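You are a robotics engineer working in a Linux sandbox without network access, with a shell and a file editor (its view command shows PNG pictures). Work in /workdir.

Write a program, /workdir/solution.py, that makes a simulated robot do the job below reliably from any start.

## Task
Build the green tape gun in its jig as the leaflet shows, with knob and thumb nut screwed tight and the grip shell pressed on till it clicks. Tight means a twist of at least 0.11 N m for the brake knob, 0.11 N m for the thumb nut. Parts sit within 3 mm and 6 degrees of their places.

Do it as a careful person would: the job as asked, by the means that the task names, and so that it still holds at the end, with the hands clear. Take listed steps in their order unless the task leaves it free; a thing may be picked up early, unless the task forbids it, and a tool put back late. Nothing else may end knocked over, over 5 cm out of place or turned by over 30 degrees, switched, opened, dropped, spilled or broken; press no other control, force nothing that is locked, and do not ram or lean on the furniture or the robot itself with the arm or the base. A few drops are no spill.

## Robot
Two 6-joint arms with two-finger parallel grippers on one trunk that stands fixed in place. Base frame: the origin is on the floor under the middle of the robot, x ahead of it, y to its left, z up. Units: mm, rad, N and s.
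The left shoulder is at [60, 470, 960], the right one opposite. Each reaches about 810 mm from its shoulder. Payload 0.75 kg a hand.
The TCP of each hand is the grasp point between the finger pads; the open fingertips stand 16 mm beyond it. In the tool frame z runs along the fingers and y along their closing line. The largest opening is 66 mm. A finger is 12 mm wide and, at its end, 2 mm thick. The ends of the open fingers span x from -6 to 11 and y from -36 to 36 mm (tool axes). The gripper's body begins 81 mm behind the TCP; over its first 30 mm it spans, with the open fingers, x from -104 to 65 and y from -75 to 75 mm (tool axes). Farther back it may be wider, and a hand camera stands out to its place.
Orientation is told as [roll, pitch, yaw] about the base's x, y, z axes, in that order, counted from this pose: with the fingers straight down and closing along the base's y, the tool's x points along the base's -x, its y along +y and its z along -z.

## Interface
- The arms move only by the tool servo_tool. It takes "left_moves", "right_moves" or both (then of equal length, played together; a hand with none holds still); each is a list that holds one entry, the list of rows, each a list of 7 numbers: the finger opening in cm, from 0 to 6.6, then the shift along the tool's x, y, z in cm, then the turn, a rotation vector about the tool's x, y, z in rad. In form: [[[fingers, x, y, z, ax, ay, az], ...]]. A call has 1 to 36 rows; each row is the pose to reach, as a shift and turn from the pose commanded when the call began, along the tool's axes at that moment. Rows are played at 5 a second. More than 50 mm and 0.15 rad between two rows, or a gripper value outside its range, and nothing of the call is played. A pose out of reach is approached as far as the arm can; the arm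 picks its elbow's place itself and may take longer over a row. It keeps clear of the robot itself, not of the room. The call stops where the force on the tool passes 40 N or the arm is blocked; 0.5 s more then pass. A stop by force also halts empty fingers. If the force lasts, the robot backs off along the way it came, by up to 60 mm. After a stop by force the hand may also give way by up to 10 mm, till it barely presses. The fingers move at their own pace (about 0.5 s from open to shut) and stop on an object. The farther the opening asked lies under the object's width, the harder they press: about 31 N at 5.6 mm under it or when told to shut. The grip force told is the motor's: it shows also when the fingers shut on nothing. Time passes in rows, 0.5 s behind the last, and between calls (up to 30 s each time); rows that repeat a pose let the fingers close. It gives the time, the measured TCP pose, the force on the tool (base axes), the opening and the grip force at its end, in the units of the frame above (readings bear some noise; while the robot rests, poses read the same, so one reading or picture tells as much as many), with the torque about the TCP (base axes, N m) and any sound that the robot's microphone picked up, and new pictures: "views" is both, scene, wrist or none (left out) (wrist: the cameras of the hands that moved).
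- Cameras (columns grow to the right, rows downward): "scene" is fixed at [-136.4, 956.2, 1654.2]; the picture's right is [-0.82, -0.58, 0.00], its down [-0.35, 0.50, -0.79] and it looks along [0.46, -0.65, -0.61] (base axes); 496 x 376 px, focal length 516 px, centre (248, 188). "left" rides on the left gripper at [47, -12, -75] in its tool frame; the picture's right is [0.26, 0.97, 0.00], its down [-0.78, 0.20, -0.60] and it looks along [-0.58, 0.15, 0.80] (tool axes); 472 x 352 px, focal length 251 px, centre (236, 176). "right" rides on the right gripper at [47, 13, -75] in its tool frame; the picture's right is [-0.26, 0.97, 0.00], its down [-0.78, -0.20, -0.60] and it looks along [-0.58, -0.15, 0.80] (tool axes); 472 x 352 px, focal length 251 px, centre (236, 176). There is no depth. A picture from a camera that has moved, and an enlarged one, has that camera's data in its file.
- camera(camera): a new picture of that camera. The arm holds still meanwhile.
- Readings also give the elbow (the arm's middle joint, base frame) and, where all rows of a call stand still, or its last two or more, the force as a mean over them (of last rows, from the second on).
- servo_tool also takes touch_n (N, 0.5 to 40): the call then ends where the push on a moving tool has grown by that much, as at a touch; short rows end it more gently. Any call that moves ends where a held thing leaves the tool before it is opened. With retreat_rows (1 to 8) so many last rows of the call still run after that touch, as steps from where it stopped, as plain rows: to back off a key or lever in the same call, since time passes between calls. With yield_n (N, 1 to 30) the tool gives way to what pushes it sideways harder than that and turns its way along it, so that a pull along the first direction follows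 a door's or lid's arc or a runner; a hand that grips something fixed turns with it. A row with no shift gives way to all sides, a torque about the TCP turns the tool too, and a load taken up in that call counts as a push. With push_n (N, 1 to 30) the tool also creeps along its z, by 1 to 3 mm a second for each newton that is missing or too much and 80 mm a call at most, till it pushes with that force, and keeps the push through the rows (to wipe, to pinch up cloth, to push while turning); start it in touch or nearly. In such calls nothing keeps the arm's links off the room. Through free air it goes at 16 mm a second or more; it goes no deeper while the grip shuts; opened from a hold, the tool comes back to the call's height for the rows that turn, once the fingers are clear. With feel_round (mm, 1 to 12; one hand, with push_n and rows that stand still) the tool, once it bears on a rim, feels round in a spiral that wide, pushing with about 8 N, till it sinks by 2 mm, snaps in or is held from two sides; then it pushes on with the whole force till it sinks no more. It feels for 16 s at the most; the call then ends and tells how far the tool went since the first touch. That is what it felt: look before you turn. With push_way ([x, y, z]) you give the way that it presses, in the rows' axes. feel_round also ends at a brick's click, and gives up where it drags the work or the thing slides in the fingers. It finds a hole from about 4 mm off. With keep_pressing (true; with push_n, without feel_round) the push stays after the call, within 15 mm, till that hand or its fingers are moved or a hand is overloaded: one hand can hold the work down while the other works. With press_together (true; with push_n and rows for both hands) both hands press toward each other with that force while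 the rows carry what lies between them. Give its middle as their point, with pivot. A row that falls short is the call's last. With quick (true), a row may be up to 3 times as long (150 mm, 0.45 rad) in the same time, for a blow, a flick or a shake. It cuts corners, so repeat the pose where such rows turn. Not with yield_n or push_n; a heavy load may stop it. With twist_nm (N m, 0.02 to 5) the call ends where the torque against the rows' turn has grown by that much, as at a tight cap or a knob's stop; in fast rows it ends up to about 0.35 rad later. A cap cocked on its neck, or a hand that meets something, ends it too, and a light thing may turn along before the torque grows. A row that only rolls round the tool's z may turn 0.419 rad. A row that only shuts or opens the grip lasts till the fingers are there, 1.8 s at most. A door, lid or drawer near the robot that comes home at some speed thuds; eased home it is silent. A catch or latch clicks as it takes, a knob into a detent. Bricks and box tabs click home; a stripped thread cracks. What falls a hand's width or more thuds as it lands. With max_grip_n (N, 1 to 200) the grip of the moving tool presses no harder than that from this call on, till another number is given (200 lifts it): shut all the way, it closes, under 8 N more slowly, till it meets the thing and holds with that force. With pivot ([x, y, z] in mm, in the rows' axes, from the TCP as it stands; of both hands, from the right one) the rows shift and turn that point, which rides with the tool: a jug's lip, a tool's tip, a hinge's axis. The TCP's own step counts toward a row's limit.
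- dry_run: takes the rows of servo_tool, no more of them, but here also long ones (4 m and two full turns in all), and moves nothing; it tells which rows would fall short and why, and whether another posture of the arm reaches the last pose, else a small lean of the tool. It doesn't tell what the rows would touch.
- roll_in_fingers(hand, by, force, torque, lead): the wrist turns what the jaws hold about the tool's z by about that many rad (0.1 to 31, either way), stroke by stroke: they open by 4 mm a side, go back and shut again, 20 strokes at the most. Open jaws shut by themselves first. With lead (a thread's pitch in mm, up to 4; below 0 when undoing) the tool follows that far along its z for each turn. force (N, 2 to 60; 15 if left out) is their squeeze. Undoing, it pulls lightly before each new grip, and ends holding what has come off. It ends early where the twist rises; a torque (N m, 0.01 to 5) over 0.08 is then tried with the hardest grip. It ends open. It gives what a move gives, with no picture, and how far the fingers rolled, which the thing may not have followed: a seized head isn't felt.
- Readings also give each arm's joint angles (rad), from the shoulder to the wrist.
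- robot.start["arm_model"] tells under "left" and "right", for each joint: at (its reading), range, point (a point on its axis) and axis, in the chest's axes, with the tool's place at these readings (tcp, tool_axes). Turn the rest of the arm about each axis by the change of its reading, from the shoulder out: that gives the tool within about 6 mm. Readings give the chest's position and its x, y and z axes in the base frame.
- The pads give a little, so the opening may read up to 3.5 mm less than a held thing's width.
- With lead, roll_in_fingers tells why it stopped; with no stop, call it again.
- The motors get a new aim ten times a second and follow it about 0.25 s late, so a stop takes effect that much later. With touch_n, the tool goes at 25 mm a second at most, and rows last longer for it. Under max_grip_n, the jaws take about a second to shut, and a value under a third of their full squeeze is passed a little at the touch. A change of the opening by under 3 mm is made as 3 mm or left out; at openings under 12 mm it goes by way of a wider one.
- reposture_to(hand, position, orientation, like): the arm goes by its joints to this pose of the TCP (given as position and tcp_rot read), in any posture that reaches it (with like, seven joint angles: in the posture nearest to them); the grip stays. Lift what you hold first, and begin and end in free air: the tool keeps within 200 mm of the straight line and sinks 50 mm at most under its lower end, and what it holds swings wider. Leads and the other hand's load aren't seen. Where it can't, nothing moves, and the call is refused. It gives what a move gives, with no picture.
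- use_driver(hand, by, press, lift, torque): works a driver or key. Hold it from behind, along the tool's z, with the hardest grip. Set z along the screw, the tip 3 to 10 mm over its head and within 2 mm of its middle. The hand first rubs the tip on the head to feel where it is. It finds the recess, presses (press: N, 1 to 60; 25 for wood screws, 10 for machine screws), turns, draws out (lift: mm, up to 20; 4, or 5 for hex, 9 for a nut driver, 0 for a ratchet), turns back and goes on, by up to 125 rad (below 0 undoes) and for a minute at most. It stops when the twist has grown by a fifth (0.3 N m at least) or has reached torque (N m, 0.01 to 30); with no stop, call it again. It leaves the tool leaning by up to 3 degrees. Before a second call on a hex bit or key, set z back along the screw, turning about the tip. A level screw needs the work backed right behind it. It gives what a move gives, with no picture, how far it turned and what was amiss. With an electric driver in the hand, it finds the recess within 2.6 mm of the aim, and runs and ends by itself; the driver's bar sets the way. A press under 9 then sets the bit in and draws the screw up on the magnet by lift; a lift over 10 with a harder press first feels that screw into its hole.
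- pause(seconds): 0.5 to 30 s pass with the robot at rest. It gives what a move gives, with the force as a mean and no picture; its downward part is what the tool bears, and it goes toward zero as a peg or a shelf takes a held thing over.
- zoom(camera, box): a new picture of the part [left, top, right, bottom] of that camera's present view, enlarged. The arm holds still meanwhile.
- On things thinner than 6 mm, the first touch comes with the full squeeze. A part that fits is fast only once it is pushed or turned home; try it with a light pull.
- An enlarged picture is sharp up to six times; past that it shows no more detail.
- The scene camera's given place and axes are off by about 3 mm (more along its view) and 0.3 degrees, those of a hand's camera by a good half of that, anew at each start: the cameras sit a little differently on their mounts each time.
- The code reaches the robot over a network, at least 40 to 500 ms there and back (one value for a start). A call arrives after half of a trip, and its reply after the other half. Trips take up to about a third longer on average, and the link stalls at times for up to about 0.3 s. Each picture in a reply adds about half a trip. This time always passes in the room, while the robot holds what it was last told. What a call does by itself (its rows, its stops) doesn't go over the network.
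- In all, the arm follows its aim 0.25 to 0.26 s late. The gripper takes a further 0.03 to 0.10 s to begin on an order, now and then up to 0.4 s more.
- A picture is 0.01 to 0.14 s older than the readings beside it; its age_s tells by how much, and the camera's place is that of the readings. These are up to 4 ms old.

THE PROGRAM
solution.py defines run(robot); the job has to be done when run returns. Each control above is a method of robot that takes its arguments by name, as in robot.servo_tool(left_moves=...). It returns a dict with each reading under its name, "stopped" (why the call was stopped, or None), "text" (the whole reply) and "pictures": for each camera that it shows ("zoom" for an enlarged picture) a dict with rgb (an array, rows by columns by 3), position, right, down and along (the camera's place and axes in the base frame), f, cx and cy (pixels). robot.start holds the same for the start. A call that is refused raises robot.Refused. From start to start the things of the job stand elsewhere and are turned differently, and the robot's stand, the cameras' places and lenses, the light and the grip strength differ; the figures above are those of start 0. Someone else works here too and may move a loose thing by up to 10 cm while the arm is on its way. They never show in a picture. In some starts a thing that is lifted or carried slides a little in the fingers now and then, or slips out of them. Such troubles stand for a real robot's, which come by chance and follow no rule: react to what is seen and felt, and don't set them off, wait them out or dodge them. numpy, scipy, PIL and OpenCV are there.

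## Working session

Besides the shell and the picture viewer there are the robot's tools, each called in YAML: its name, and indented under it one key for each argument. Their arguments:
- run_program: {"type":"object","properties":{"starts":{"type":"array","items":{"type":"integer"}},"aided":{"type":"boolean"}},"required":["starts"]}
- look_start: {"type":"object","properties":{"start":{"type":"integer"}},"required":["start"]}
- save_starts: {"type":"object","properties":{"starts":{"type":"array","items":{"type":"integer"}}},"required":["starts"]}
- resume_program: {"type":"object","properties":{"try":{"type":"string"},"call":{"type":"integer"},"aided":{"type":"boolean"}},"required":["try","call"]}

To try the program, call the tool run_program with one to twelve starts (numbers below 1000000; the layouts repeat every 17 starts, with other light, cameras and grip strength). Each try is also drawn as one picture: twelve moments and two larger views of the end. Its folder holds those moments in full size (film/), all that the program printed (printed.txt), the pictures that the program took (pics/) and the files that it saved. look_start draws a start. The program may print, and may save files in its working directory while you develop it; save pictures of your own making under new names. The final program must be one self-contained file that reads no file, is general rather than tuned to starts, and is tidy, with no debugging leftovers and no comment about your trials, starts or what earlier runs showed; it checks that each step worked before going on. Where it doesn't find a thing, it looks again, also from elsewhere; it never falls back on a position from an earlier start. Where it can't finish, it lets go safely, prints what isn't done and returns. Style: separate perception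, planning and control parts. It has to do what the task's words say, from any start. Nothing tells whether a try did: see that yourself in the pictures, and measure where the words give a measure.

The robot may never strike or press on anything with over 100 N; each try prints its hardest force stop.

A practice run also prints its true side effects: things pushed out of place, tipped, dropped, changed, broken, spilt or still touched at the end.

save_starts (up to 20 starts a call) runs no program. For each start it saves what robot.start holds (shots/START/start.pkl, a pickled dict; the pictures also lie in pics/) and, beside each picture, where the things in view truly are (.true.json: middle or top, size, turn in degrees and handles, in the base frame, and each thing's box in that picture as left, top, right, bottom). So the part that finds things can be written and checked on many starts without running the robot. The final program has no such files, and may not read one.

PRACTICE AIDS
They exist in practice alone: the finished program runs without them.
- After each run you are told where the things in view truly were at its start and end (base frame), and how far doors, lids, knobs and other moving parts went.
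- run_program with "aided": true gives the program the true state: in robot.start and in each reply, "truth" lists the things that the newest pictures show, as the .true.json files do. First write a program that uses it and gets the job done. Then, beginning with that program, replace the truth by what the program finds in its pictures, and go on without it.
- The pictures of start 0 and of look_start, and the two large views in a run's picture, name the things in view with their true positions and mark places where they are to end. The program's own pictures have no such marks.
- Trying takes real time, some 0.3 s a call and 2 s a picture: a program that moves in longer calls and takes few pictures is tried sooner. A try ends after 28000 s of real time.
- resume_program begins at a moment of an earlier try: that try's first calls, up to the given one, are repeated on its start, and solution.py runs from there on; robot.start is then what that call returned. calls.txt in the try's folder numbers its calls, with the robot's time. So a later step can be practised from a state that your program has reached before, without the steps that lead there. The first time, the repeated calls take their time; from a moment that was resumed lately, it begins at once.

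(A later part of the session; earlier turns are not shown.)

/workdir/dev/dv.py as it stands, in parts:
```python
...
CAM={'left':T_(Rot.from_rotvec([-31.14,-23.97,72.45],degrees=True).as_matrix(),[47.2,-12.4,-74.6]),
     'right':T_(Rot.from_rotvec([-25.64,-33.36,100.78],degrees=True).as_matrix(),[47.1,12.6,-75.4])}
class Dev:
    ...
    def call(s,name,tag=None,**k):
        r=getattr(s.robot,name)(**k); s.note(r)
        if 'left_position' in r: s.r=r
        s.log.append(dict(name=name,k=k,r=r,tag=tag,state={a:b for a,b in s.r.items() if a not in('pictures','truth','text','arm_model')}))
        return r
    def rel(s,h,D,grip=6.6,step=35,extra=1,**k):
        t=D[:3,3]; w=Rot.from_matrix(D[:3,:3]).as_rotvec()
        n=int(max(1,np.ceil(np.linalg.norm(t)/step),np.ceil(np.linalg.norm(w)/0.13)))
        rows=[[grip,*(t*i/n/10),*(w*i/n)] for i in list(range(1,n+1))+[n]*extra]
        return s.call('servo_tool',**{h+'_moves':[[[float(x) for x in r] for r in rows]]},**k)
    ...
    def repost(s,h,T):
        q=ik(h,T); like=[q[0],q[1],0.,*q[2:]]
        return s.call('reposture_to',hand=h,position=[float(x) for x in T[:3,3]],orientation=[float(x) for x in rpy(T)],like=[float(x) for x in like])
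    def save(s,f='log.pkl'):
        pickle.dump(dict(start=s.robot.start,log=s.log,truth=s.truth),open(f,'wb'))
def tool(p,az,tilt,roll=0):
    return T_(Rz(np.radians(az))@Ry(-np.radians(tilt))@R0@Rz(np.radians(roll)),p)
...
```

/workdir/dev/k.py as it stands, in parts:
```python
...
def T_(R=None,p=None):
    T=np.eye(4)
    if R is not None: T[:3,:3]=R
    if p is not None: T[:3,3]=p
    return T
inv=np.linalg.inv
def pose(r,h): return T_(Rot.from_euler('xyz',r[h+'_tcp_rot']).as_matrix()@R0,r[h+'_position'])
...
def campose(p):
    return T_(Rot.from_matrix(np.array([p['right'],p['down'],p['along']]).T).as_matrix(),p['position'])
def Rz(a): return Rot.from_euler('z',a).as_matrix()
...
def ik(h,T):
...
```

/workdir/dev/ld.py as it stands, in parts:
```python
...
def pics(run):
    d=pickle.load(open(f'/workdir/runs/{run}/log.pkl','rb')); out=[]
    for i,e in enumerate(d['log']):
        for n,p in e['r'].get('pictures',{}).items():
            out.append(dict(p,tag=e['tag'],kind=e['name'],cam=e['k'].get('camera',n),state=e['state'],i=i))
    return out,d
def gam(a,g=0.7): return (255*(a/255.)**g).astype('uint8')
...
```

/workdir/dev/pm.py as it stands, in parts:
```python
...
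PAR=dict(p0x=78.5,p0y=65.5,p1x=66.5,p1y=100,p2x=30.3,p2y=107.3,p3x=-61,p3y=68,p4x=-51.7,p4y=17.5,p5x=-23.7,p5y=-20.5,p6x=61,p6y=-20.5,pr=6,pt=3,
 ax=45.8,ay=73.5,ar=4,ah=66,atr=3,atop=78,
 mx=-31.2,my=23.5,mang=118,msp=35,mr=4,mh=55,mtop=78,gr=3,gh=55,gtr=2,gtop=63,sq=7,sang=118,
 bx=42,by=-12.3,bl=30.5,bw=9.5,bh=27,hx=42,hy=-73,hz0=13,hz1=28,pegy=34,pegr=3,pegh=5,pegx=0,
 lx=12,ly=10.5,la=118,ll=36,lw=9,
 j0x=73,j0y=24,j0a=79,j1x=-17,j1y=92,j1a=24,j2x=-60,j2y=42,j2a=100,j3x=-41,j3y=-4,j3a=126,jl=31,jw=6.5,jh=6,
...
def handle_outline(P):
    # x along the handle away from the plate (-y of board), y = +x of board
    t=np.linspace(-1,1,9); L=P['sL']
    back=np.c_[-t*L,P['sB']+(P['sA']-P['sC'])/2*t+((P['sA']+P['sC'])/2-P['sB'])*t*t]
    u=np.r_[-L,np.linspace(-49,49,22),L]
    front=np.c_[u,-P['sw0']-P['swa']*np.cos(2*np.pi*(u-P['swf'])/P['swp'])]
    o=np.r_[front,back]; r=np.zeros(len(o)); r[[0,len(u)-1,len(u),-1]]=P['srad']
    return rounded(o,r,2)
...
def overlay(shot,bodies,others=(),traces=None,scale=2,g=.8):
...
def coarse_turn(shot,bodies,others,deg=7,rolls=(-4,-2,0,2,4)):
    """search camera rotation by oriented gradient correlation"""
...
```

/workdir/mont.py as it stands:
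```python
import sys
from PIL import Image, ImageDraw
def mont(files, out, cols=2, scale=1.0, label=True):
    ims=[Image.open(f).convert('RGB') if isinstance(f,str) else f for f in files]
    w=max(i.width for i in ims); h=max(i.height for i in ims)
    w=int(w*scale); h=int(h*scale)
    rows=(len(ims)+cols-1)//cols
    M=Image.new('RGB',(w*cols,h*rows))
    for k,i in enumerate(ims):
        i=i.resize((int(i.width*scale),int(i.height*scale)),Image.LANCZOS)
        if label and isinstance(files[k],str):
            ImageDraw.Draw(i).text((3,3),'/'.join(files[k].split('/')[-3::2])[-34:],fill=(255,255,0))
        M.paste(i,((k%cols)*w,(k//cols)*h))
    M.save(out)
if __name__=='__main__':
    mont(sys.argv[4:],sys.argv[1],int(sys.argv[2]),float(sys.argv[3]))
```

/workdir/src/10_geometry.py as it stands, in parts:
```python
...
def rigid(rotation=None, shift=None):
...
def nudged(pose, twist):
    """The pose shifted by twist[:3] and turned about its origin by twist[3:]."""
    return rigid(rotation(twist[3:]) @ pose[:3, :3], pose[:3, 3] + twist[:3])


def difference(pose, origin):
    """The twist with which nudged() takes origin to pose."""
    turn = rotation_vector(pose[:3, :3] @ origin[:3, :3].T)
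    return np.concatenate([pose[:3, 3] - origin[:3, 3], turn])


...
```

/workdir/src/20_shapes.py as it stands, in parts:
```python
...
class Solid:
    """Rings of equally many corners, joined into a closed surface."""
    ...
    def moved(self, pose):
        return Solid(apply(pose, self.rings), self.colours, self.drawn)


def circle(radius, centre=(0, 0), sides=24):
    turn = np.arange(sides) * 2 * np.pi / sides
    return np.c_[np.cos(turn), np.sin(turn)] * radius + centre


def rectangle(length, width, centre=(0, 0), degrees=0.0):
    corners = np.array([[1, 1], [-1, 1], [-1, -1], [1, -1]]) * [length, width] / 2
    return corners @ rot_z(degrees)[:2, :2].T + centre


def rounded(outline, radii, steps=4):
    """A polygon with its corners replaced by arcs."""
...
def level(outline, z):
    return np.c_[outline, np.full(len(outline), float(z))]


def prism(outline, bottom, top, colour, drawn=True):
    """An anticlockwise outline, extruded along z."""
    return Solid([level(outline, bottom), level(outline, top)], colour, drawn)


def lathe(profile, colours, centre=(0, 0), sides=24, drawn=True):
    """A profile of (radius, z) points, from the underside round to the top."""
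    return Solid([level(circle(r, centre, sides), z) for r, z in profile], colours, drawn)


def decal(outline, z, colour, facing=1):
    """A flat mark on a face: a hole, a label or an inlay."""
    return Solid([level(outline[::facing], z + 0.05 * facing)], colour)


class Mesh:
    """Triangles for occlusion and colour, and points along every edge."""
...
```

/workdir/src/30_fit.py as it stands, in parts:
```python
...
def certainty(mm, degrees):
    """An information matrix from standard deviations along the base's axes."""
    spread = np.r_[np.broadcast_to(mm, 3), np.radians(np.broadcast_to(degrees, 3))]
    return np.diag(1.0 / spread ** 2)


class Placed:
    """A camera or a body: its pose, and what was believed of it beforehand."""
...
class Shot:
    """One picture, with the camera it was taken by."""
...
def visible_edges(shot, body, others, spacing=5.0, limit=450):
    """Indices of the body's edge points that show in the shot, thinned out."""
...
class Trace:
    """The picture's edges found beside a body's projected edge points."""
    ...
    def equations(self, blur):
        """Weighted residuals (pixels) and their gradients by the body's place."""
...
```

View /workdir/tmp/a.png

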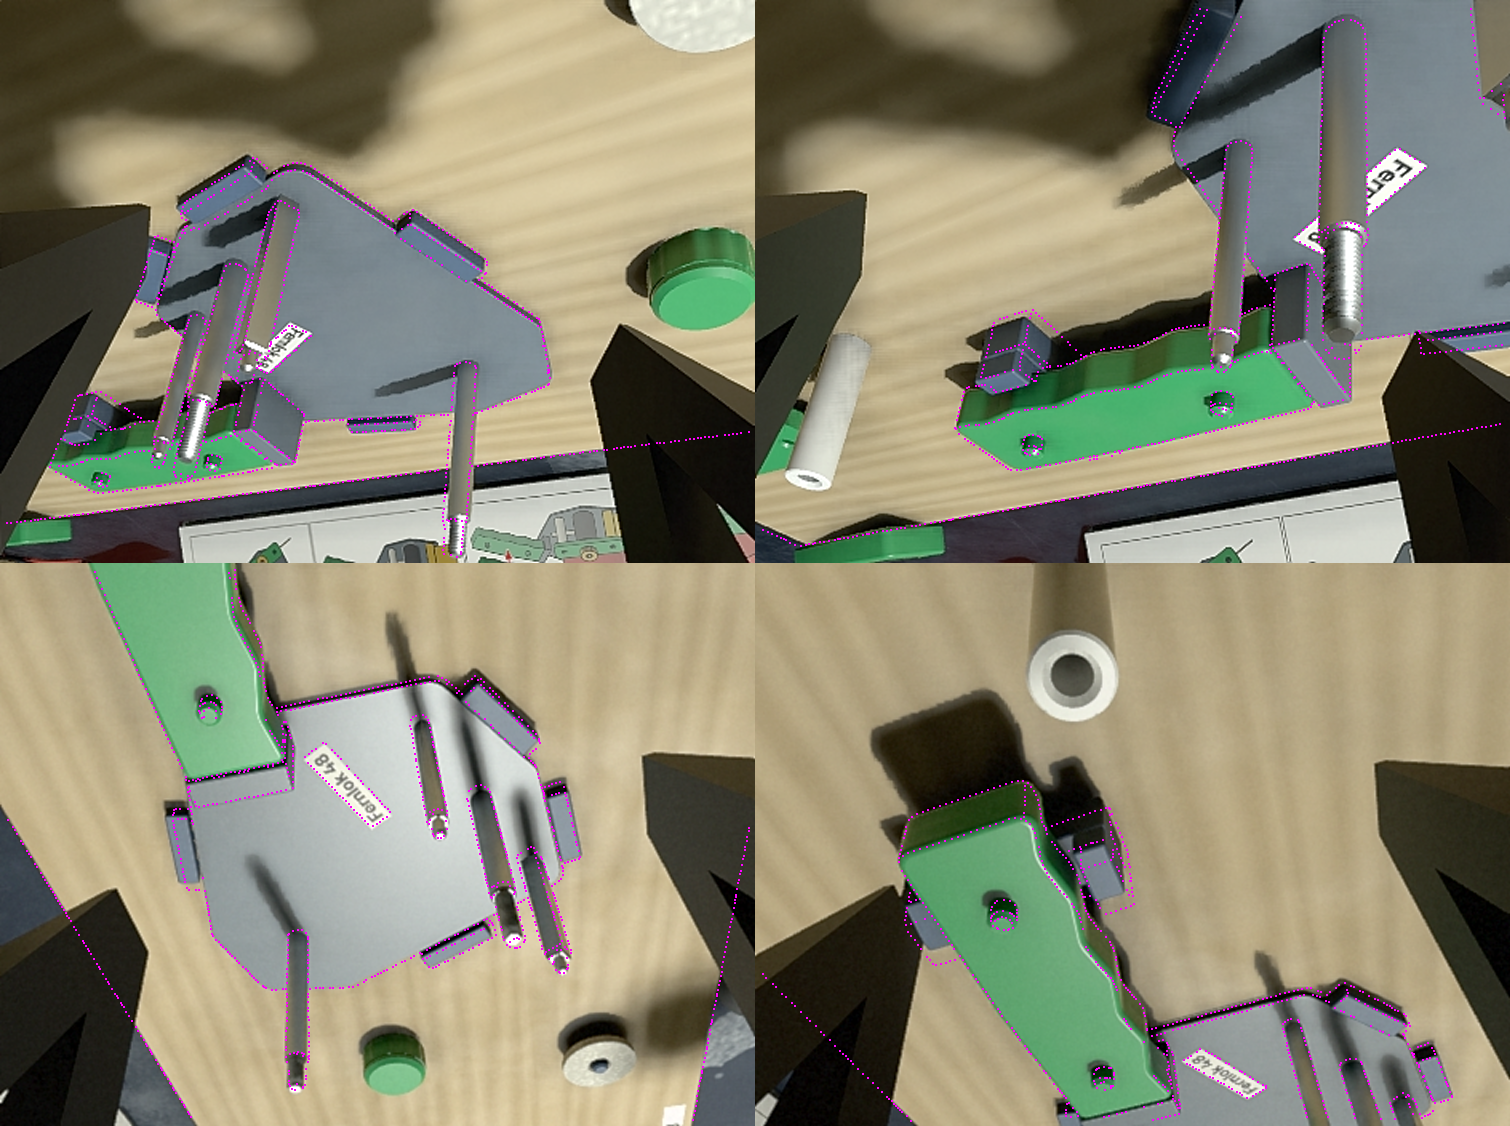

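```bash
cd /workdir/dev; cat > ba.py <<'EOF'
from ld import *
import pm
from pm import *
def ba(P,names,groups,reaches=(8,5,3,3),psig=3.,verbose=True,limit=700):
    """groups: list of (shots, bodies, others); body.fn(P)->solids"""
    fns={}
    for sh,bs,ot in groups:
        for b in list(bs)+list(ot):
            if hasattr(b,'fn'): fns.setdefault(b.fn,[]).append(b)
    P0=dict(P)
    for reach in reaches:
        dV={}
        for fn,bs in fns.items():
            m=Mesh(fn(P),spacing=getattr(fn,'spacing',1.0))
            for b in bs: b.mesh=m
            def corners(Q):
                out=[]
                for s in fn(Q):
                    out.append(s.rings.reshape(-1,3))
                    for ring,c in ((-1,s.colours[-1]),(0,s.colours[0]))[:len(s.rings)]:
                        if c!='open': out.append(s.rings[ring].mean(0)[None])
                return np.concatenate(out)
            dV[fn]=np.stack([(corners({**P,n:P[n]+.01})-m.corners)/.01 for n in names],-1)
        traces=[]
        for sh,bs,ot in groups:
            traces+=[Trace(s,b,list(bs)+list(ot),reach,limit) for s in sh for b in bs]
        traces=[t for t in traces if len(t.ids)>5]
        for t in traces:
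            m=t.body.mesh; t.base=t.points.copy()
            if hasattr(t.body,'fn'):
                e=m.edges[m.edge_of[t.ids]]; s=m.share[t.ids][:,None,None]; D=dV[t.body.fn]; t.D=D[e[:,0]]*(1-s)+D[e[:,1]]*s
            else: t.D=np.zeros((len(t.ids),3,len(names)))
        free=list({id(n):n for t in traces for n in (t.body,t.shot.camera) if n.prior is not None}.values())
        K=len(names); sl={id(n):np.arange(K+6*i,K+6*i+6) for i,n in enumerate(free)}; dp=np.zeros(K)
        for blur in np.geomspace(reach/2,0.8 if reach<=3 else reach/4,6):
            N=np.zeros((K+6*len(free),)*2); g=np.zeros(len(N))
            N[:K,:K]=np.eye(K)/psig**2; g[:K]=(np.array([P0[n]-P[n] for n in names])-dp)/psig**2
            for n in free: N[np.ix_(sl[id(n)],sl[id(n)])]=n.prior; g[sl[id(n)]]=n.prior@difference(n.expected,n.pose)
            for t in traces:
                t.points=t.base+t.D@dp
                w,slope,res,wt=t.equations(blur)
                rows=[np.einsum('ni,nik->nk',slope@t.body.pose[:3,:3],t.D)]; idx=[np.arange(K)]
                for n,sg_ in ((t.body,1),(t.shot.camera,-1)):
                    if id(n) in sl: rows.append(sg_*np.c_[slope,np.cross(w-n.pose[:3,3],slope)]); idx.append(sl[id(n)])
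                rows=np.hstack(rows); idx=np.concatenate(idx); W=rows*(wt/(1+blur**2))[:,None]
                N[np.ix_(idx,idx)]+=W.T@rows; g[idx]+=W.T@res
            st=np.linalg.solve(N,g); dp+=st[:K]
            for n in free: n.pose=nudged(n.pose,st[sl[id(n)]])
        for n,x in zip(names,dp): P[n]=float(P[n]+x)
        sd=np.sqrt(np.diag(np.linalg.inv(N))[:K])
        if verbose: print('reach',reach,'support',round(np.concatenate([t.support for t in traces]).mean(),3))
    for fn,bs in fns.items():
        m=Mesh(fn(P))
        for b in bs: b.mesh=m
    print(' '.join(f'{n}={P[n]:.2f}'+(f'(±{s:.1f})' if s>.15 else '') for n,s in zip(names,sd)))
    return traces
def savepar(P): json.dump(P,open('/workdir/dev/par.json','w'))
def body(fn,pose,prior=None,name=''):
    b=Placed(pose,prior,Mesh(fn(PAR)),name); b.fn=fn; return b
EOF
cat > t2.py <<'EOF'
from ba import *
PAR.update(kl=47,kt=7,kx=42,mtop=75,kw=14)
groups=[];keep={}
for run in ('004_start1','004_start8'):
    P,d=pics(run)
    B=np.array(d['truth']['tape gun board']['centre'])-[0,0,3]
    b=body(jig,rigid(None,B)); shots=[]
    for i,p in enumerate(P):
        if p['kind']=='camera' and p['cam']!='scene':
            cam=Placed(campose(p),certainty(6,4)); s0=Shot(p,cam); ss=[s0]
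            if p['tag']: ss.append(Shot(P[i+1],cam))
            sc=coarse_turn(s0,[b],[])
            tr=fit([s0],[b],reach=6); tr=fit(ss,[b],reach=6)
            keep[run,i]=cam
            if len(tr[0].ids)>250 and tr[0].support.mean()>.45: shots+=ss
    print(len(shots)); groups.append((shots,[b],[]))
names=[n for n in PAR if n not in('BL','BW','sH')]
ba(PAR,names,groups,(10,8,6,4,3,3))
savepar(PAR)
pickle.dump({k:c.pose for k,c in keep.items()},open('cams.pkl','wb'))
Z=[s for s in groups[0][0] if s.f>300]; n=[len(visible_edges(s,groups[0][1][0],[])) for s in Z]; o=np.argsort(n)[::-1]
mont([Image.fromarray(overlay(Z[k],groups[0][1],scale=1.6)) for k in o[[0,2,4,6]]],'/workdir/tmp/a.png',2,1)
EOF
time python3 t2.py
```

```text
77
89
reach 10 support 0.838
reach 8 support 0.825
reach 6 support 0.801
reach 4 support 0.757
reach 3 support 0.728
reach 3 support 0.728
p0x=78.62 p0y=67.29(±0.3) p1x=66.65 p1y=101.46(±0.2) p2x=31.55 p2y=107.49 p3x=-60.65 p3y=67.39 p4x=-52.63 p4y=17.04(±0.2) p5x=-22.59 p5y=-20.95 p6x=61.70 p6y=-20.99(±0.2) pr=7.63(±0.3) pt=2.49 ax=45.73 ay=75.40 ar=3.95 ah=66.21 atr=2.92 atop=77.95 mx=-32.63 my=25.11 mang=118.05 msp=35.17 mr=3.95 mh=54.37 mtop=74.14 gr=2.95 gh=54.48 gtr=1.97 gtop=61.11 sq=6.40 sang=117.75(±0.3) bx=41.75 by=-11.81 bl=31.66 bw=9.01 bh=27.15 hx=41.86(±1.2) hy=-73.17 hz0=13.20 hz1=26.74 pegy=34.17 pegr=2.82 pegh=2.23 pegx=0.19(±1.2) lx=11.15 ly=10.86 la=118.07(±0.2) ll=31.75(±0.2) lw=3.26 j0x=74.66 j0y=22.35 j0a=78.90(±0.3) j1x=-16.40 j1y=91.58 j1a=23.57 j2x=-61.21 j2y=41.56 j2a=99.04 j3x=-41.21 j3y=-4.72 j3a=128.20(±0.2) jl=29.66 jw=7.71 jh=5.18 kx=38.04 ky=-103.37 kl=46.50(±0.2) kw=15.33 kh=11.54 kt=8.15 kh2=20.24 BH=11.16 sL=55.92 sA=14.08(±1.2) sB=17.15(±1.2) sC=16.47(±1.2) sw0=15.53(±1.2) swa=1.24 swp=28.04 swf=2.14 srad=2.56
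real	0m35.419s
user	1m2.638s
sys	0m1.926s
```

View /workdir/tmp/a.png

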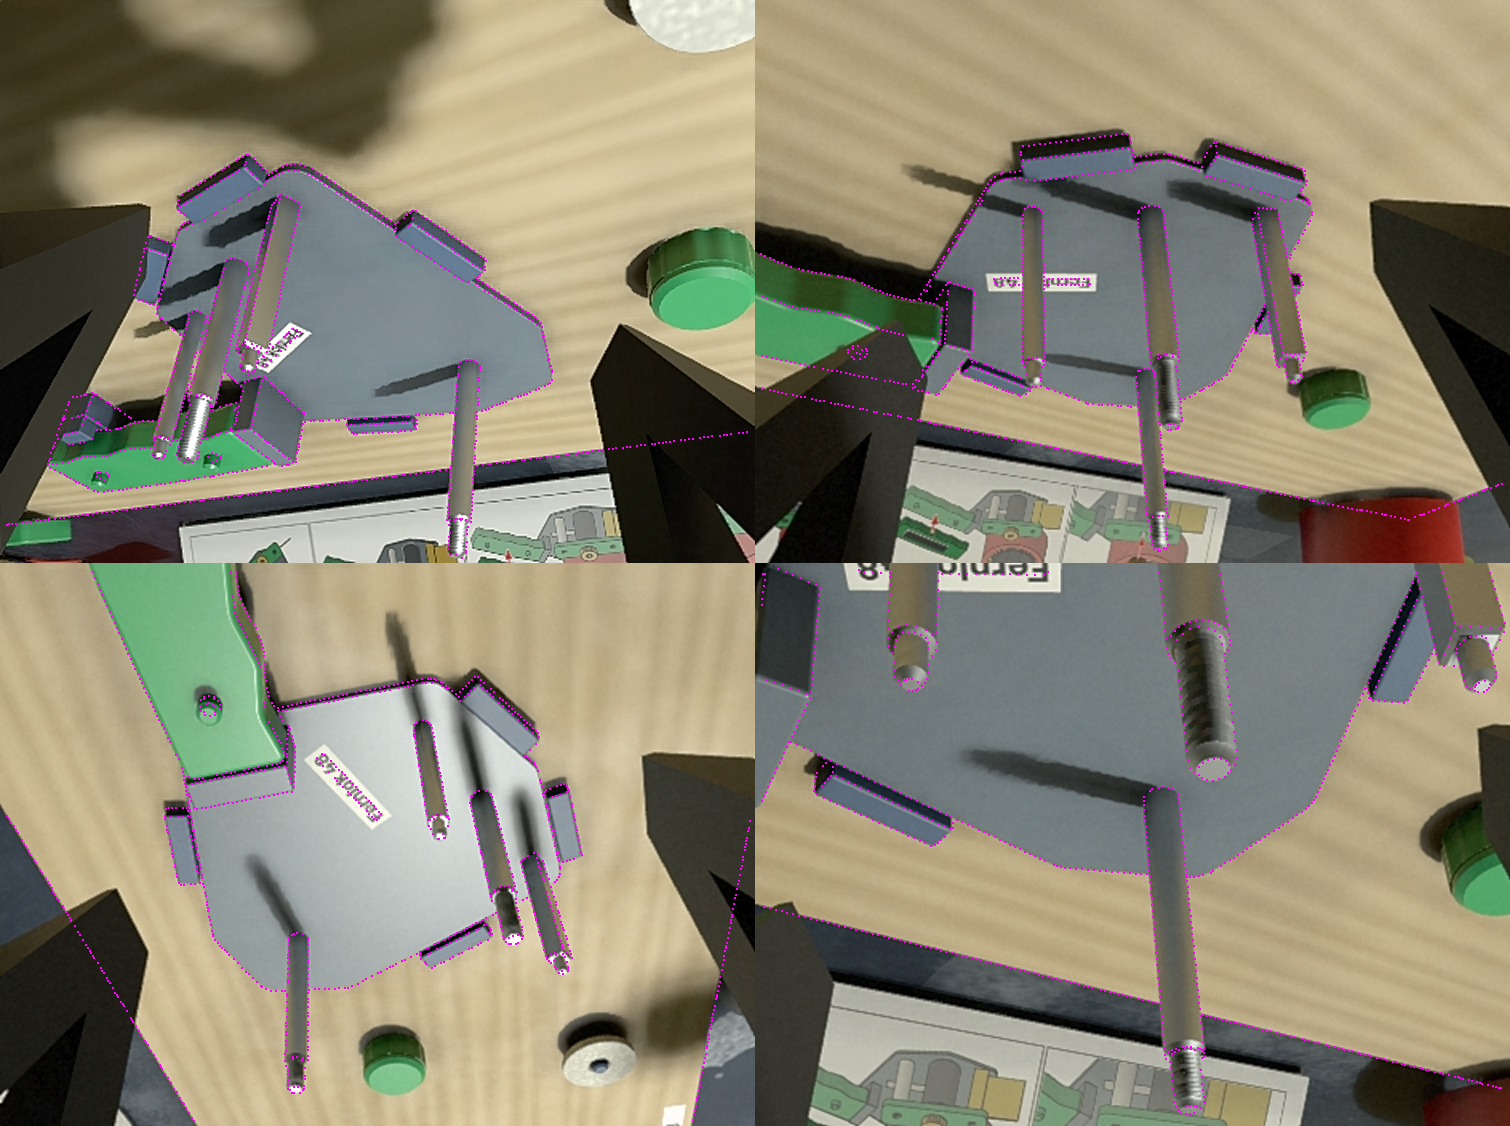

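```bash
cd /workdir; cat > solution.py <<'EOF'
import sys; sys.path.insert(0,'/workdir/dev')
from dv import *
def run(robot):
    D=Dev(robot)
    sc=robot.start['pictures']['scene']; C=campose(sc)
    D.repost('left',tool([330,330,1050],0,0))
    h='right'
    p=np.array([530,-265,1000.]); v=p-C[:3,3]; v/=np.linalg.norm(v)
    z=np.cross(v,[0,0,1]); z/=np.linalg.norm(z); x=-v; y=np.cross(z,x)
    def zoom(c,rad,tag):
        q=(c-C[:3,3])@C[:3,:3]; u=sc['f']*q[:2]/q[2]+[sc['cx'],sc['cy']]; m=sc['f']*rad/q[2]
        D.call('zoom',camera='scene',box=[int(u[0]-m*1.3),int(u[1]-m),int(u[0]+m*1.3),int(u[1]+m)],tag=tag)
    for roll in (0,90,180,270):
        T=T_(np.c_[x,y,z]@Rz(np.radians(roll)),p); print(ik(h,T))
        try: D.repost(h,T)
        except Exception as e: print(e); continue
        for g in (6.6,2.0):
            D.rel(h,np.eye(4),grip=g,extra=4)
            zoom(p-z*100,140,f'all{roll}_{g}'); zoom(p-z*30,62,f'fing{roll}_{g}')
    for h,pp in (('right',[500,-150,890]),('left',[480,170,890])):
        D.repost(h,tool(pp,60 if h=='right' else -60,0))
        for g in (6.6,5,4,3,2,1,0):
            D.rel(h,np.eye(4),grip=g,extra=5); D.call('camera',camera=h,tag=f'open{g}'); print(g,D.r[h+'_grip_width'],D.r[h+'_finger_force'])
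        D.repost(h,tool([330,330 if h=='left' else -330,1050],0,0))
    D.save()
EOF
```

```text
(no output)
```

run_program:
  starts: [1]

```text
start 1: the program ran to its end; ended at 62 s after 54 calls; force stops 0; side effects: none; picture: runs/005_start1/film.png
truly, at the start (base frame, mm): felt washer middle [480.0, 125.0, 765.0], turned -90.0 degrees; tape hub middle [379.0, 100.0, 770.0], turned -76.0 degrees; red tape roll middle [692.0, 273.0, 774.0], turned -171.0 degrees; rubber roller middle [492.0, -235.0, 780.0], turned -96.0 degrees; guide roller middle [557.0, -212.0, 780.0], turned -115.0 degrees; tape wiper middle [528.0, -381.0, 759.0], turned -111.0 degrees; cheek plate middle [580.0, -305.0, 765.0], turned -90.0 degrees; brake knob middle [575.0, 109.0, 762.0], turned -15.0 degrees; thumb nut middle [393.0, -13.0, 746.0], turned -29.0 degrees; grip shell middle [692.0, -360.0, 759.0], turned 102.0 degrees; tape gun frame middle [564.0, -61.0, 793.0], turned -90.0 degrees; tape gun board middle [555.0, -50.0, 757.0], turned -90.0 degrees
truly, at the end (base frame, mm): felt washer middle [480.0, 125.0, 765.0], turned -90.0 degrees; tape hub middle [379.0, 100.0, 770.0], turned -76.0 degrees; red tape roll middle [692.0, 273.0, 774.0], turned -171.0 degrees; rubber roller middle [492.0, -235.0, 780.0], turned -96.0 degrees; guide roller middle [557.0, -212.0, 780.0], turned -115.0 degrees; tape wiper middle [528.0, -381.0, 759.0], turned -111.0 degrees; cheek plate middle [580.0, -305.0, 765.0], turned -90.0 degrees; brake knob middle [575.0, 109.0, 762.0], turned -15.0 degrees; thumb nut middle [393.0, -13.0, 746.0], turned -29.0 degrees; grip shell middle [692.0, -360.0, 759.0], turned 102.0 degrees
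truly, parts that move: orange gun brake knob turns from 0 (shut) to 180 (open) degrees: 0 at the start, 0 to 0 on the way, 0 at the end
[ 0.79932729  0.50608912  1.76489154 -1.72667309  1.38859376  0.01905662]
[ 0.79932729  0.50608912  1.76489154 -1.72667309  1.38859376  1.58985295]
None
'NoneType' object is not subscriptable
[ 0.79932729  0.50608912  1.76489154 -1.72667309  1.38859376 -1.5517397 ]
6.6 65.9 0.0
5 50.0 0.0
4 40.1 0.0
3 30.0 0.1
2 19.9 0.1
1 10.1 0.1
0 0.0 25.3
6.6 65.9 0.2
5 50.0 0.1
4 40.1 0.1
3 30.0 0.2
2 19.9 0.1
1 10.1 0.0
0 0.0 25.9
```

```bash
cd /workdir/dev; cat > t3.py <<'EOF'
from ld import *
P,d=pics('005_start1')
def toolrect(p,axes,lo,hi,s):
    """plane through the tool axis; horizontal = tool z, vertical = axes"""
    T=pose(p['state'],'right'); C=campose(p)
    zs=np.arange(lo[0],hi[0],1/s); ws=np.arange(hi[1],lo[1],-1/s); W,Z=np.meshgrid(ws,zs,indexing='ij')
    X=np.zeros(W.shape+(3,)); X[...,2]=Z; X[...,axes]=W
    c=(X@T[:3,:3].T+T[:3,3]-C[:3,3])@C[:3,:3]
    im=cv2.remap(gam(p['rgb'],.45),(p['f']*c[...,0]/c[...,2]+p['cx']-.5).astype('f4'),(p['f']*c[...,1]/c[...,2]+p['cy']-.5).astype('f4'),cv2.INTER_CUBIC)
    g=20 if s<4 else 10
    for z in range(int(np.ceil(lo[0]/g))*g,hi[0],g):
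        cv2.putText(im,str(z),(int((z-lo[0])*s)-10,10),0,.33,(255,255,0))
        for w in range(int(np.ceil(lo[1]/g))*g,hi[1],g): cv2.circle(im,(int((z-lo[0])*s),int((hi[1]-w)*s)),1,(255,0,0),-1)
    for w in range(int(np.ceil(lo[1]/g))*g,hi[1],g): cv2.putText(im,str(w),(0,int((hi[1]-w)*s)+4),0,.33,(255,255,0))
    return Image.fromarray(im)
T={p['tag']:p for p in P}
mont([toolrect(T['all0_6.6'],1,(-260,-120),(40,100),2.6),toolrect(T['all90_6.6'],0,(-260,-130),(40,90),2.6),toolrect(T['fing0_2.0'],1,(-110,-55),(30,50),5.5),toolrect(T['fing270_2.0'],0,(-110,-35),(30,70),5.5)],'/workdir/tmp/a.png',2,1)
mont([Image.fromarray(gam(p['rgb'],.6)) for p in P if p['tag'] in('open6.6','open3','open0')],'/workdir/tmp/b.png',3,1.1)
EOF
python3 t3.py
```

```text
(no output)
```

View /workdir/tmp/a.png

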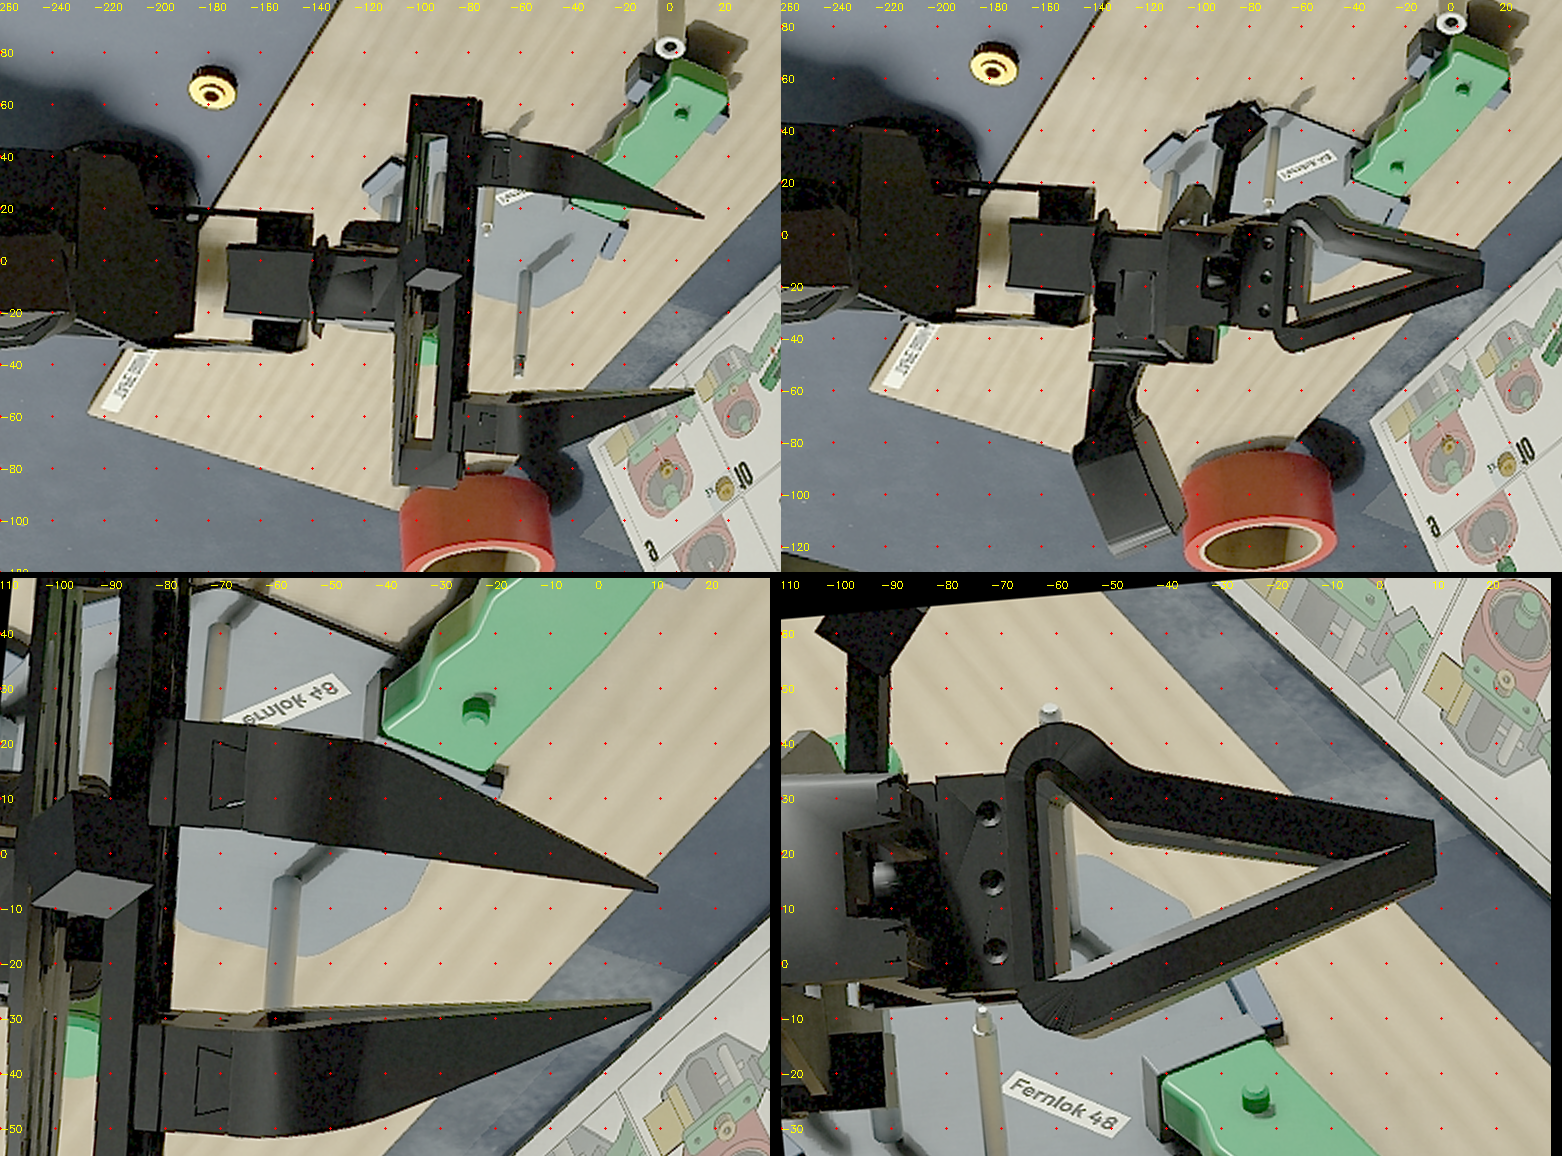

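View /workdir/tmp/b.png

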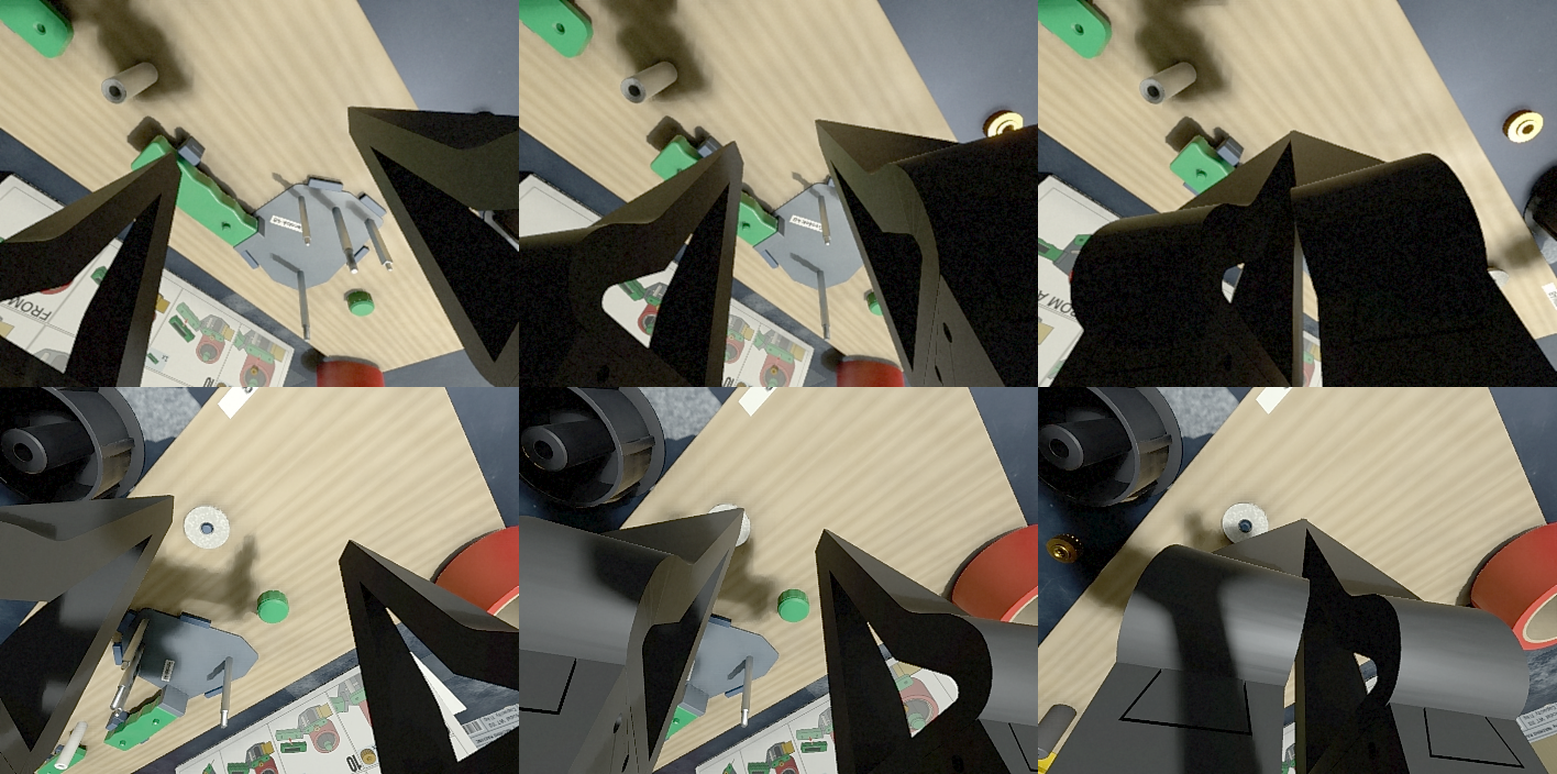

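```bash
cd /workdir/dev; cat > t4.py <<'EOF'
from ld import *
P,d=pics('004_start1'); Z=[p for p in P if p['kind']=='zoom']
P,d=pics('004_start8'); Y=[p for p in P if p['kind']=='zoom']
def pick(L,t,k): return [p for p in L if p['tag']==t][k]
sel=[pick(Z,'felt washer',2),pick(Z,'brake knob',2),pick(Z,'guide roller',2),pick(Z,'rubber roller',3),pick(Z,'cheek plate',0),pick(Z,'cheek plate',2),pick(Y,'red tape roll',2),pick(Y,'thumb nut',-1),pick(Y,'tape wiper',0),pick(Y,'tape wiper',-1),pick(Y,'grip shell',0),pick(Y,'tape hub',-1)]
mont([Image.fromarray(gam(p['rgb'],.75)) for p in sel],'/workdir/tmp/a.png',4,.85)
EOF
python3 t4.py
```

```text
(no output)
```

View /workdir/tmp/a.png

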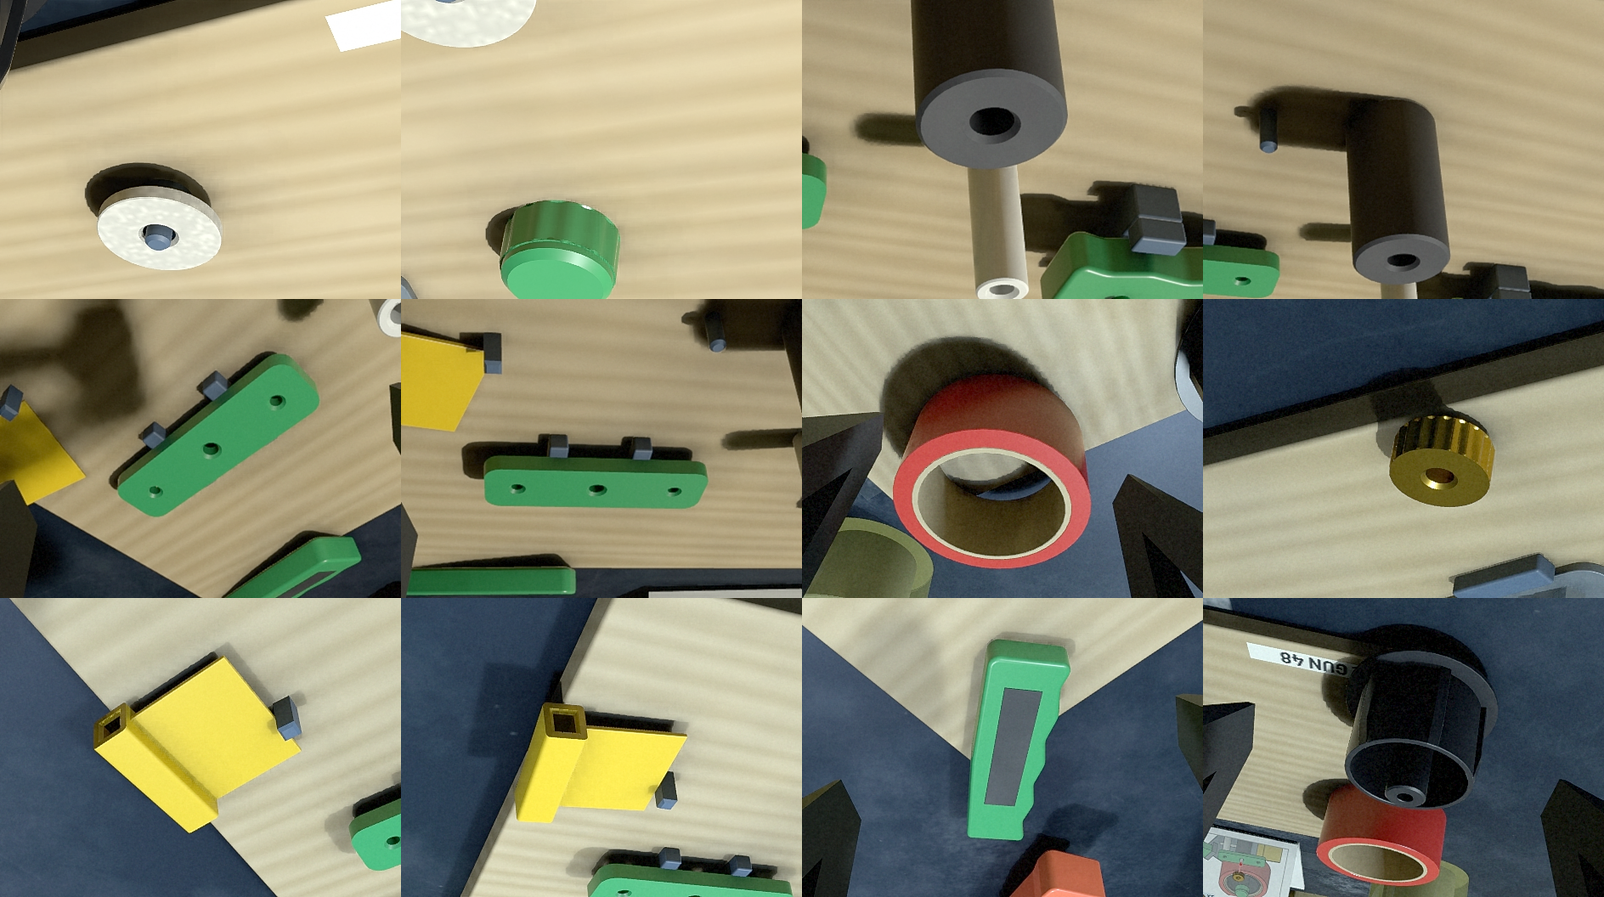

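```bash
cd /workdir/dev; cat >> pm.py <<'EOF'
PAR={**dict(wR=17,wr=4.6,wH=4, hF=44,hFt=3,hD=35.5,hDi=33,hDh=50,hB=10,hBh=61,hb=4.5,hRib=37.5,
 rR=51,rC=41,rI=38,rH=48, nR=15,nH=16,nc=2, uR=15,uH=51.5,ur=4.5,uc=.8, gR=7,gH=51.5,gi=3.7,
 tT=14,tH=51.5,tb=8,tL=44,tB0=3,tB1=49,tt=1.6, cL=98,cW=28,cH=7,cr=7,c0=3.6,c1=2.6,c2=2.6,
 mR=12,mH=12,mc=7,mch=3,mi=3.6, iL=70,iW=14,ix=0,iy=2,sH=15,
 f_ti=0.3,f_to=1.5,f_tl=-2.1,f_th=7.9,f_z=16,f_i1=4.2,f_o1=24.7,f_l1=-21,f_h1=19,
 q0x=-60,q0y=-225,q0h=16,q0r=2.5,q1x=-60,q1y=-160,q2x=-50,q2y=-300,q2h=16,q2s=6,cbx=25,cby=-255,cbs=18,cbl=44,cbw=8,cbh=8,cbt=7,cbu=12),**PAR}
def washer(P): return [lathe([(P['wR'],0),(P['wR'],P['wH'])],'felt',sides=32),decal(circle(P['wr']),P['wH'],'hole'),decal(circle(P['wr']),0,'hole',-1)]
def hub(P): return [lathe([(P['hF'],0),(P['hF'],P['hFt']),(P['hD'],P['hFt']+.01),(P['hD'],P['hDh']),(P['hDi'],P['hDh']+.01),(P['hDi'],P['hFt']),(P['hB'],P['hFt']+.01),(P['hB'],P['hBh'])],'black',sides=48),decal(circle(P['hb']),P['hBh'],'hole')]
def roll(P): return [lathe([(P['rI'],0),(P['rC'],0),(P['rR'],0),(P['rR'],P['rH']),(P['rC'],P['rH']),(P['rI'],P['rH']),(P['rI'],0)],['open','card','red','red','red','card','card','open'],sides=48)]
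def knob(P): return [lathe([(P['nR'],0),(P['nR'],P['nH']-P['nc']),(P['nR']-P['nc'],P['nH'])],'green',sides=32)]
def rubber(P): return [lathe([(P['uR'],0),(P['uR'],P['uH'])],'rubber',sides=32),decal(circle(P['ur']),P['uH'],'hole'),decal(circle(P['ur']),0,'hole',-1)]
def guide(P): return [lathe([(P['gR'],0),(P['gR'],P['gH'])],'white'),decal(circle(P['gi']),P['gH'],'hole'),decal(circle(P['gi']),0,'hole',-1)]
def wiper(P): return [prism(rectangle(P['tT'],P['tT']),0,P['tH'],'yellow'),prism(rectangle(P['tL']-P['tT']/2,P['tt'],((P['tL']+P['tT']/2)/2,0)),P['tB0'],P['tB1'],'yellow'),decal(rectangle(P['tb'],P['tb']),P['tH'],'hole'),decal(rectangle(P['tb'],P['tb']),0,'hole',-1)]
def cheek(P): return [prism(rounded(rectangle(P['cL'],P['cW']),P['cr']),0,P['cH'],'green')]+[decal(circle(P[c],(x,0),16),P['cH'],'hole') for c,x in(('c0',0),('c1',35),('c2',-35))]
def nut(P): return [lathe([(P['mc'],0),(P['mc'],P['mch']),(P['mR'],P['mch']+.01),(P['mR'],P['mH'])],'brass'),decal(circle(P['mi']),P['mH'],'hole'),decal(circle(P['mi']),0,'hole',-1)]
def shell(P): return [prism(handle_outline(P),0,P['sH'],'green'),decal(rectangle(P['iL'],P['iW'],(P['ix'],P['iy'])),P['sH'],'rubber')]
def pegs(P):
    S=[lathe([(P['q0r'],0),(P['q0r'],P['q0h'])],'blue',(P['q0x'],P['q0y']),12),prism(rectangle(P['q2s'],P['q2s'],(P['q2x'],P['q2y'])),0,P['q2h'],'blue')]
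    for s in(-1,1):
        S.append(prism(rectangle(P['cbl'],P['cbw'],(P['cbx'],P['cby']+s*P['cbs'])),0,P['cbh'],'blue'))
    return S
def finger(P,side):
    def ring(z,lo,hi,i,o):
        return level(np.array([[hi,o],[lo,o],[lo,i],[hi,i]] if side>0 else [[hi,-i],[lo,-i],[lo,-o],[hi,-o]]),z)
    tip=Solid([ring(-35,P['f_l1'],P['f_h1'],P['f_i1'],P['f_o1']),ring(P['f_z'],P['f_tl'],P['f_th'],P['f_ti'],P['f_to'])],['open','finger','finger'])
    back=Solid([ring(-81,-20,20,8.5,28),ring(-62,-22,22,7,28),ring(-59,-26,27.5,6.5,28),ring(-53,-28.5,29.5,6,28),ring(-46,-28,27,5.2,27.5),ring(-40,-24,21.5,4.7,26.5),ring(-35,P['f_l1'],P['f_h1'],P['f_i1'],P['f_o1'])],'finger',False)
    return [tip,back]
def fingers(P,w): return [s.moved(rigid(None,[0,side*w/2,0])) for side in(1,-1) for s in finger(P,side)]
PARTS={'felt washer':(washer,4),'tape hub':(hub,61),'red tape roll':(roll,48),'brake knob':(knob,16),'rubber roller':(rubber,52),'guide roller':(guide,52),'tape wiper':(wiper,52),'cheek plate':(cheek,7),'thumb nut':(nut,12),'grip shell':(shell,15)}
EOF
cat > t5.py <<'EOF'
from ba import *
from dv import CAM
import functools
groups=[]
@functools.cache
def fn(w): return lambda P: fingers(P,w)
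P,d=pics('005_start1'); cams={h:Placed(CAM[h],certainty(1.2,.15)) for h in CAM}
for p in P:
    if p['tag'].startswith('open'):
        w=p['state'][p['cam']+'_grip_width']
        if w>5: groups.append(([Shot(p,cams[p['cam']])],[body(fn(w),np.eye(4))],[]))
n0=len(groups); allc=[]
for s in range(17):
    st=pickle.load(open(f'/workdir/shots/{s}/start.pkl','rb'))
    for h in CAM:
        c=Placed(CAM[h],certainty(1.2,.15)); allc.append((s,h,c,inv(pose(st,h))@campose(st['pictures'][h])))
        groups.append(([Shot(st['pictures'][h],c)],[body(fn(66.),np.eye(4))],[]))
ba(PAR,[n for n in PAR if n.startswith('f_') and n!='f_z'],groups,(12,8,5,3,3))
for h in CAM:
    D=np.array([difference(c.pose,c.expected) for s,hh,c,g in allc if hh==h])*[1,1,1,57,57,57]; G=np.array([difference(g,c.expected) for s,hh,c,g in allc if hh==h])*[1,1,1,57,57,57]
    print(h,D.mean(0),D.std(0),'given',G.mean(0),G.std(0),[round(np.corrcoef(D[:,i],G[:,i])[0,1],2) for i in range(3)])
savepar(PAR)
mont([Image.fromarray(overlay(groups[k][0][0],groups[k][1],scale=1.5,g=.6)) for k in (0,3,7,10)],'/workdir/tmp/a.png',2,1)
EOF
python3 t5.py
```

```text
reach 12 support 0.869
reach 8 support 0.86
reach 5 support 0.846
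reach 3 support 0.826
reach 3 support 0.826
f_ti=-0.06 f_to=1.00 f_tl=-1.36(±0.2) f_th=8.65(±0.2) f_i1=5.17 f_o1=24.77 f_l1=-20.11(±0.2) f_h1=18.41(±0.2)
left [-0.12  0.25 -0.45  0.05  0.   -0.04] [1.29 0.52 1.59 0.06 0.04 0.09] given [ 0.31  0.05  0.1   0.   -0.02 -0.01] [0.73 0.7  0.2  0.07 0.06 0.06] [np.float64(-0.4), np.float64(-0.0), np.float64(0.35)]
right [-0.01 -0.75 -0.18 -0.02 -0.    0.01] [1.3  0.88 1.49 0.03 0.05 0.06] given [-0.1   0.06 -0.03  0.02 -0.03 -0.  ] [0.35 0.28 0.11 0.07 0.08 0.06] [np.float64(-0.01), np.float64(0.13), np.float64(-0.09)]
```

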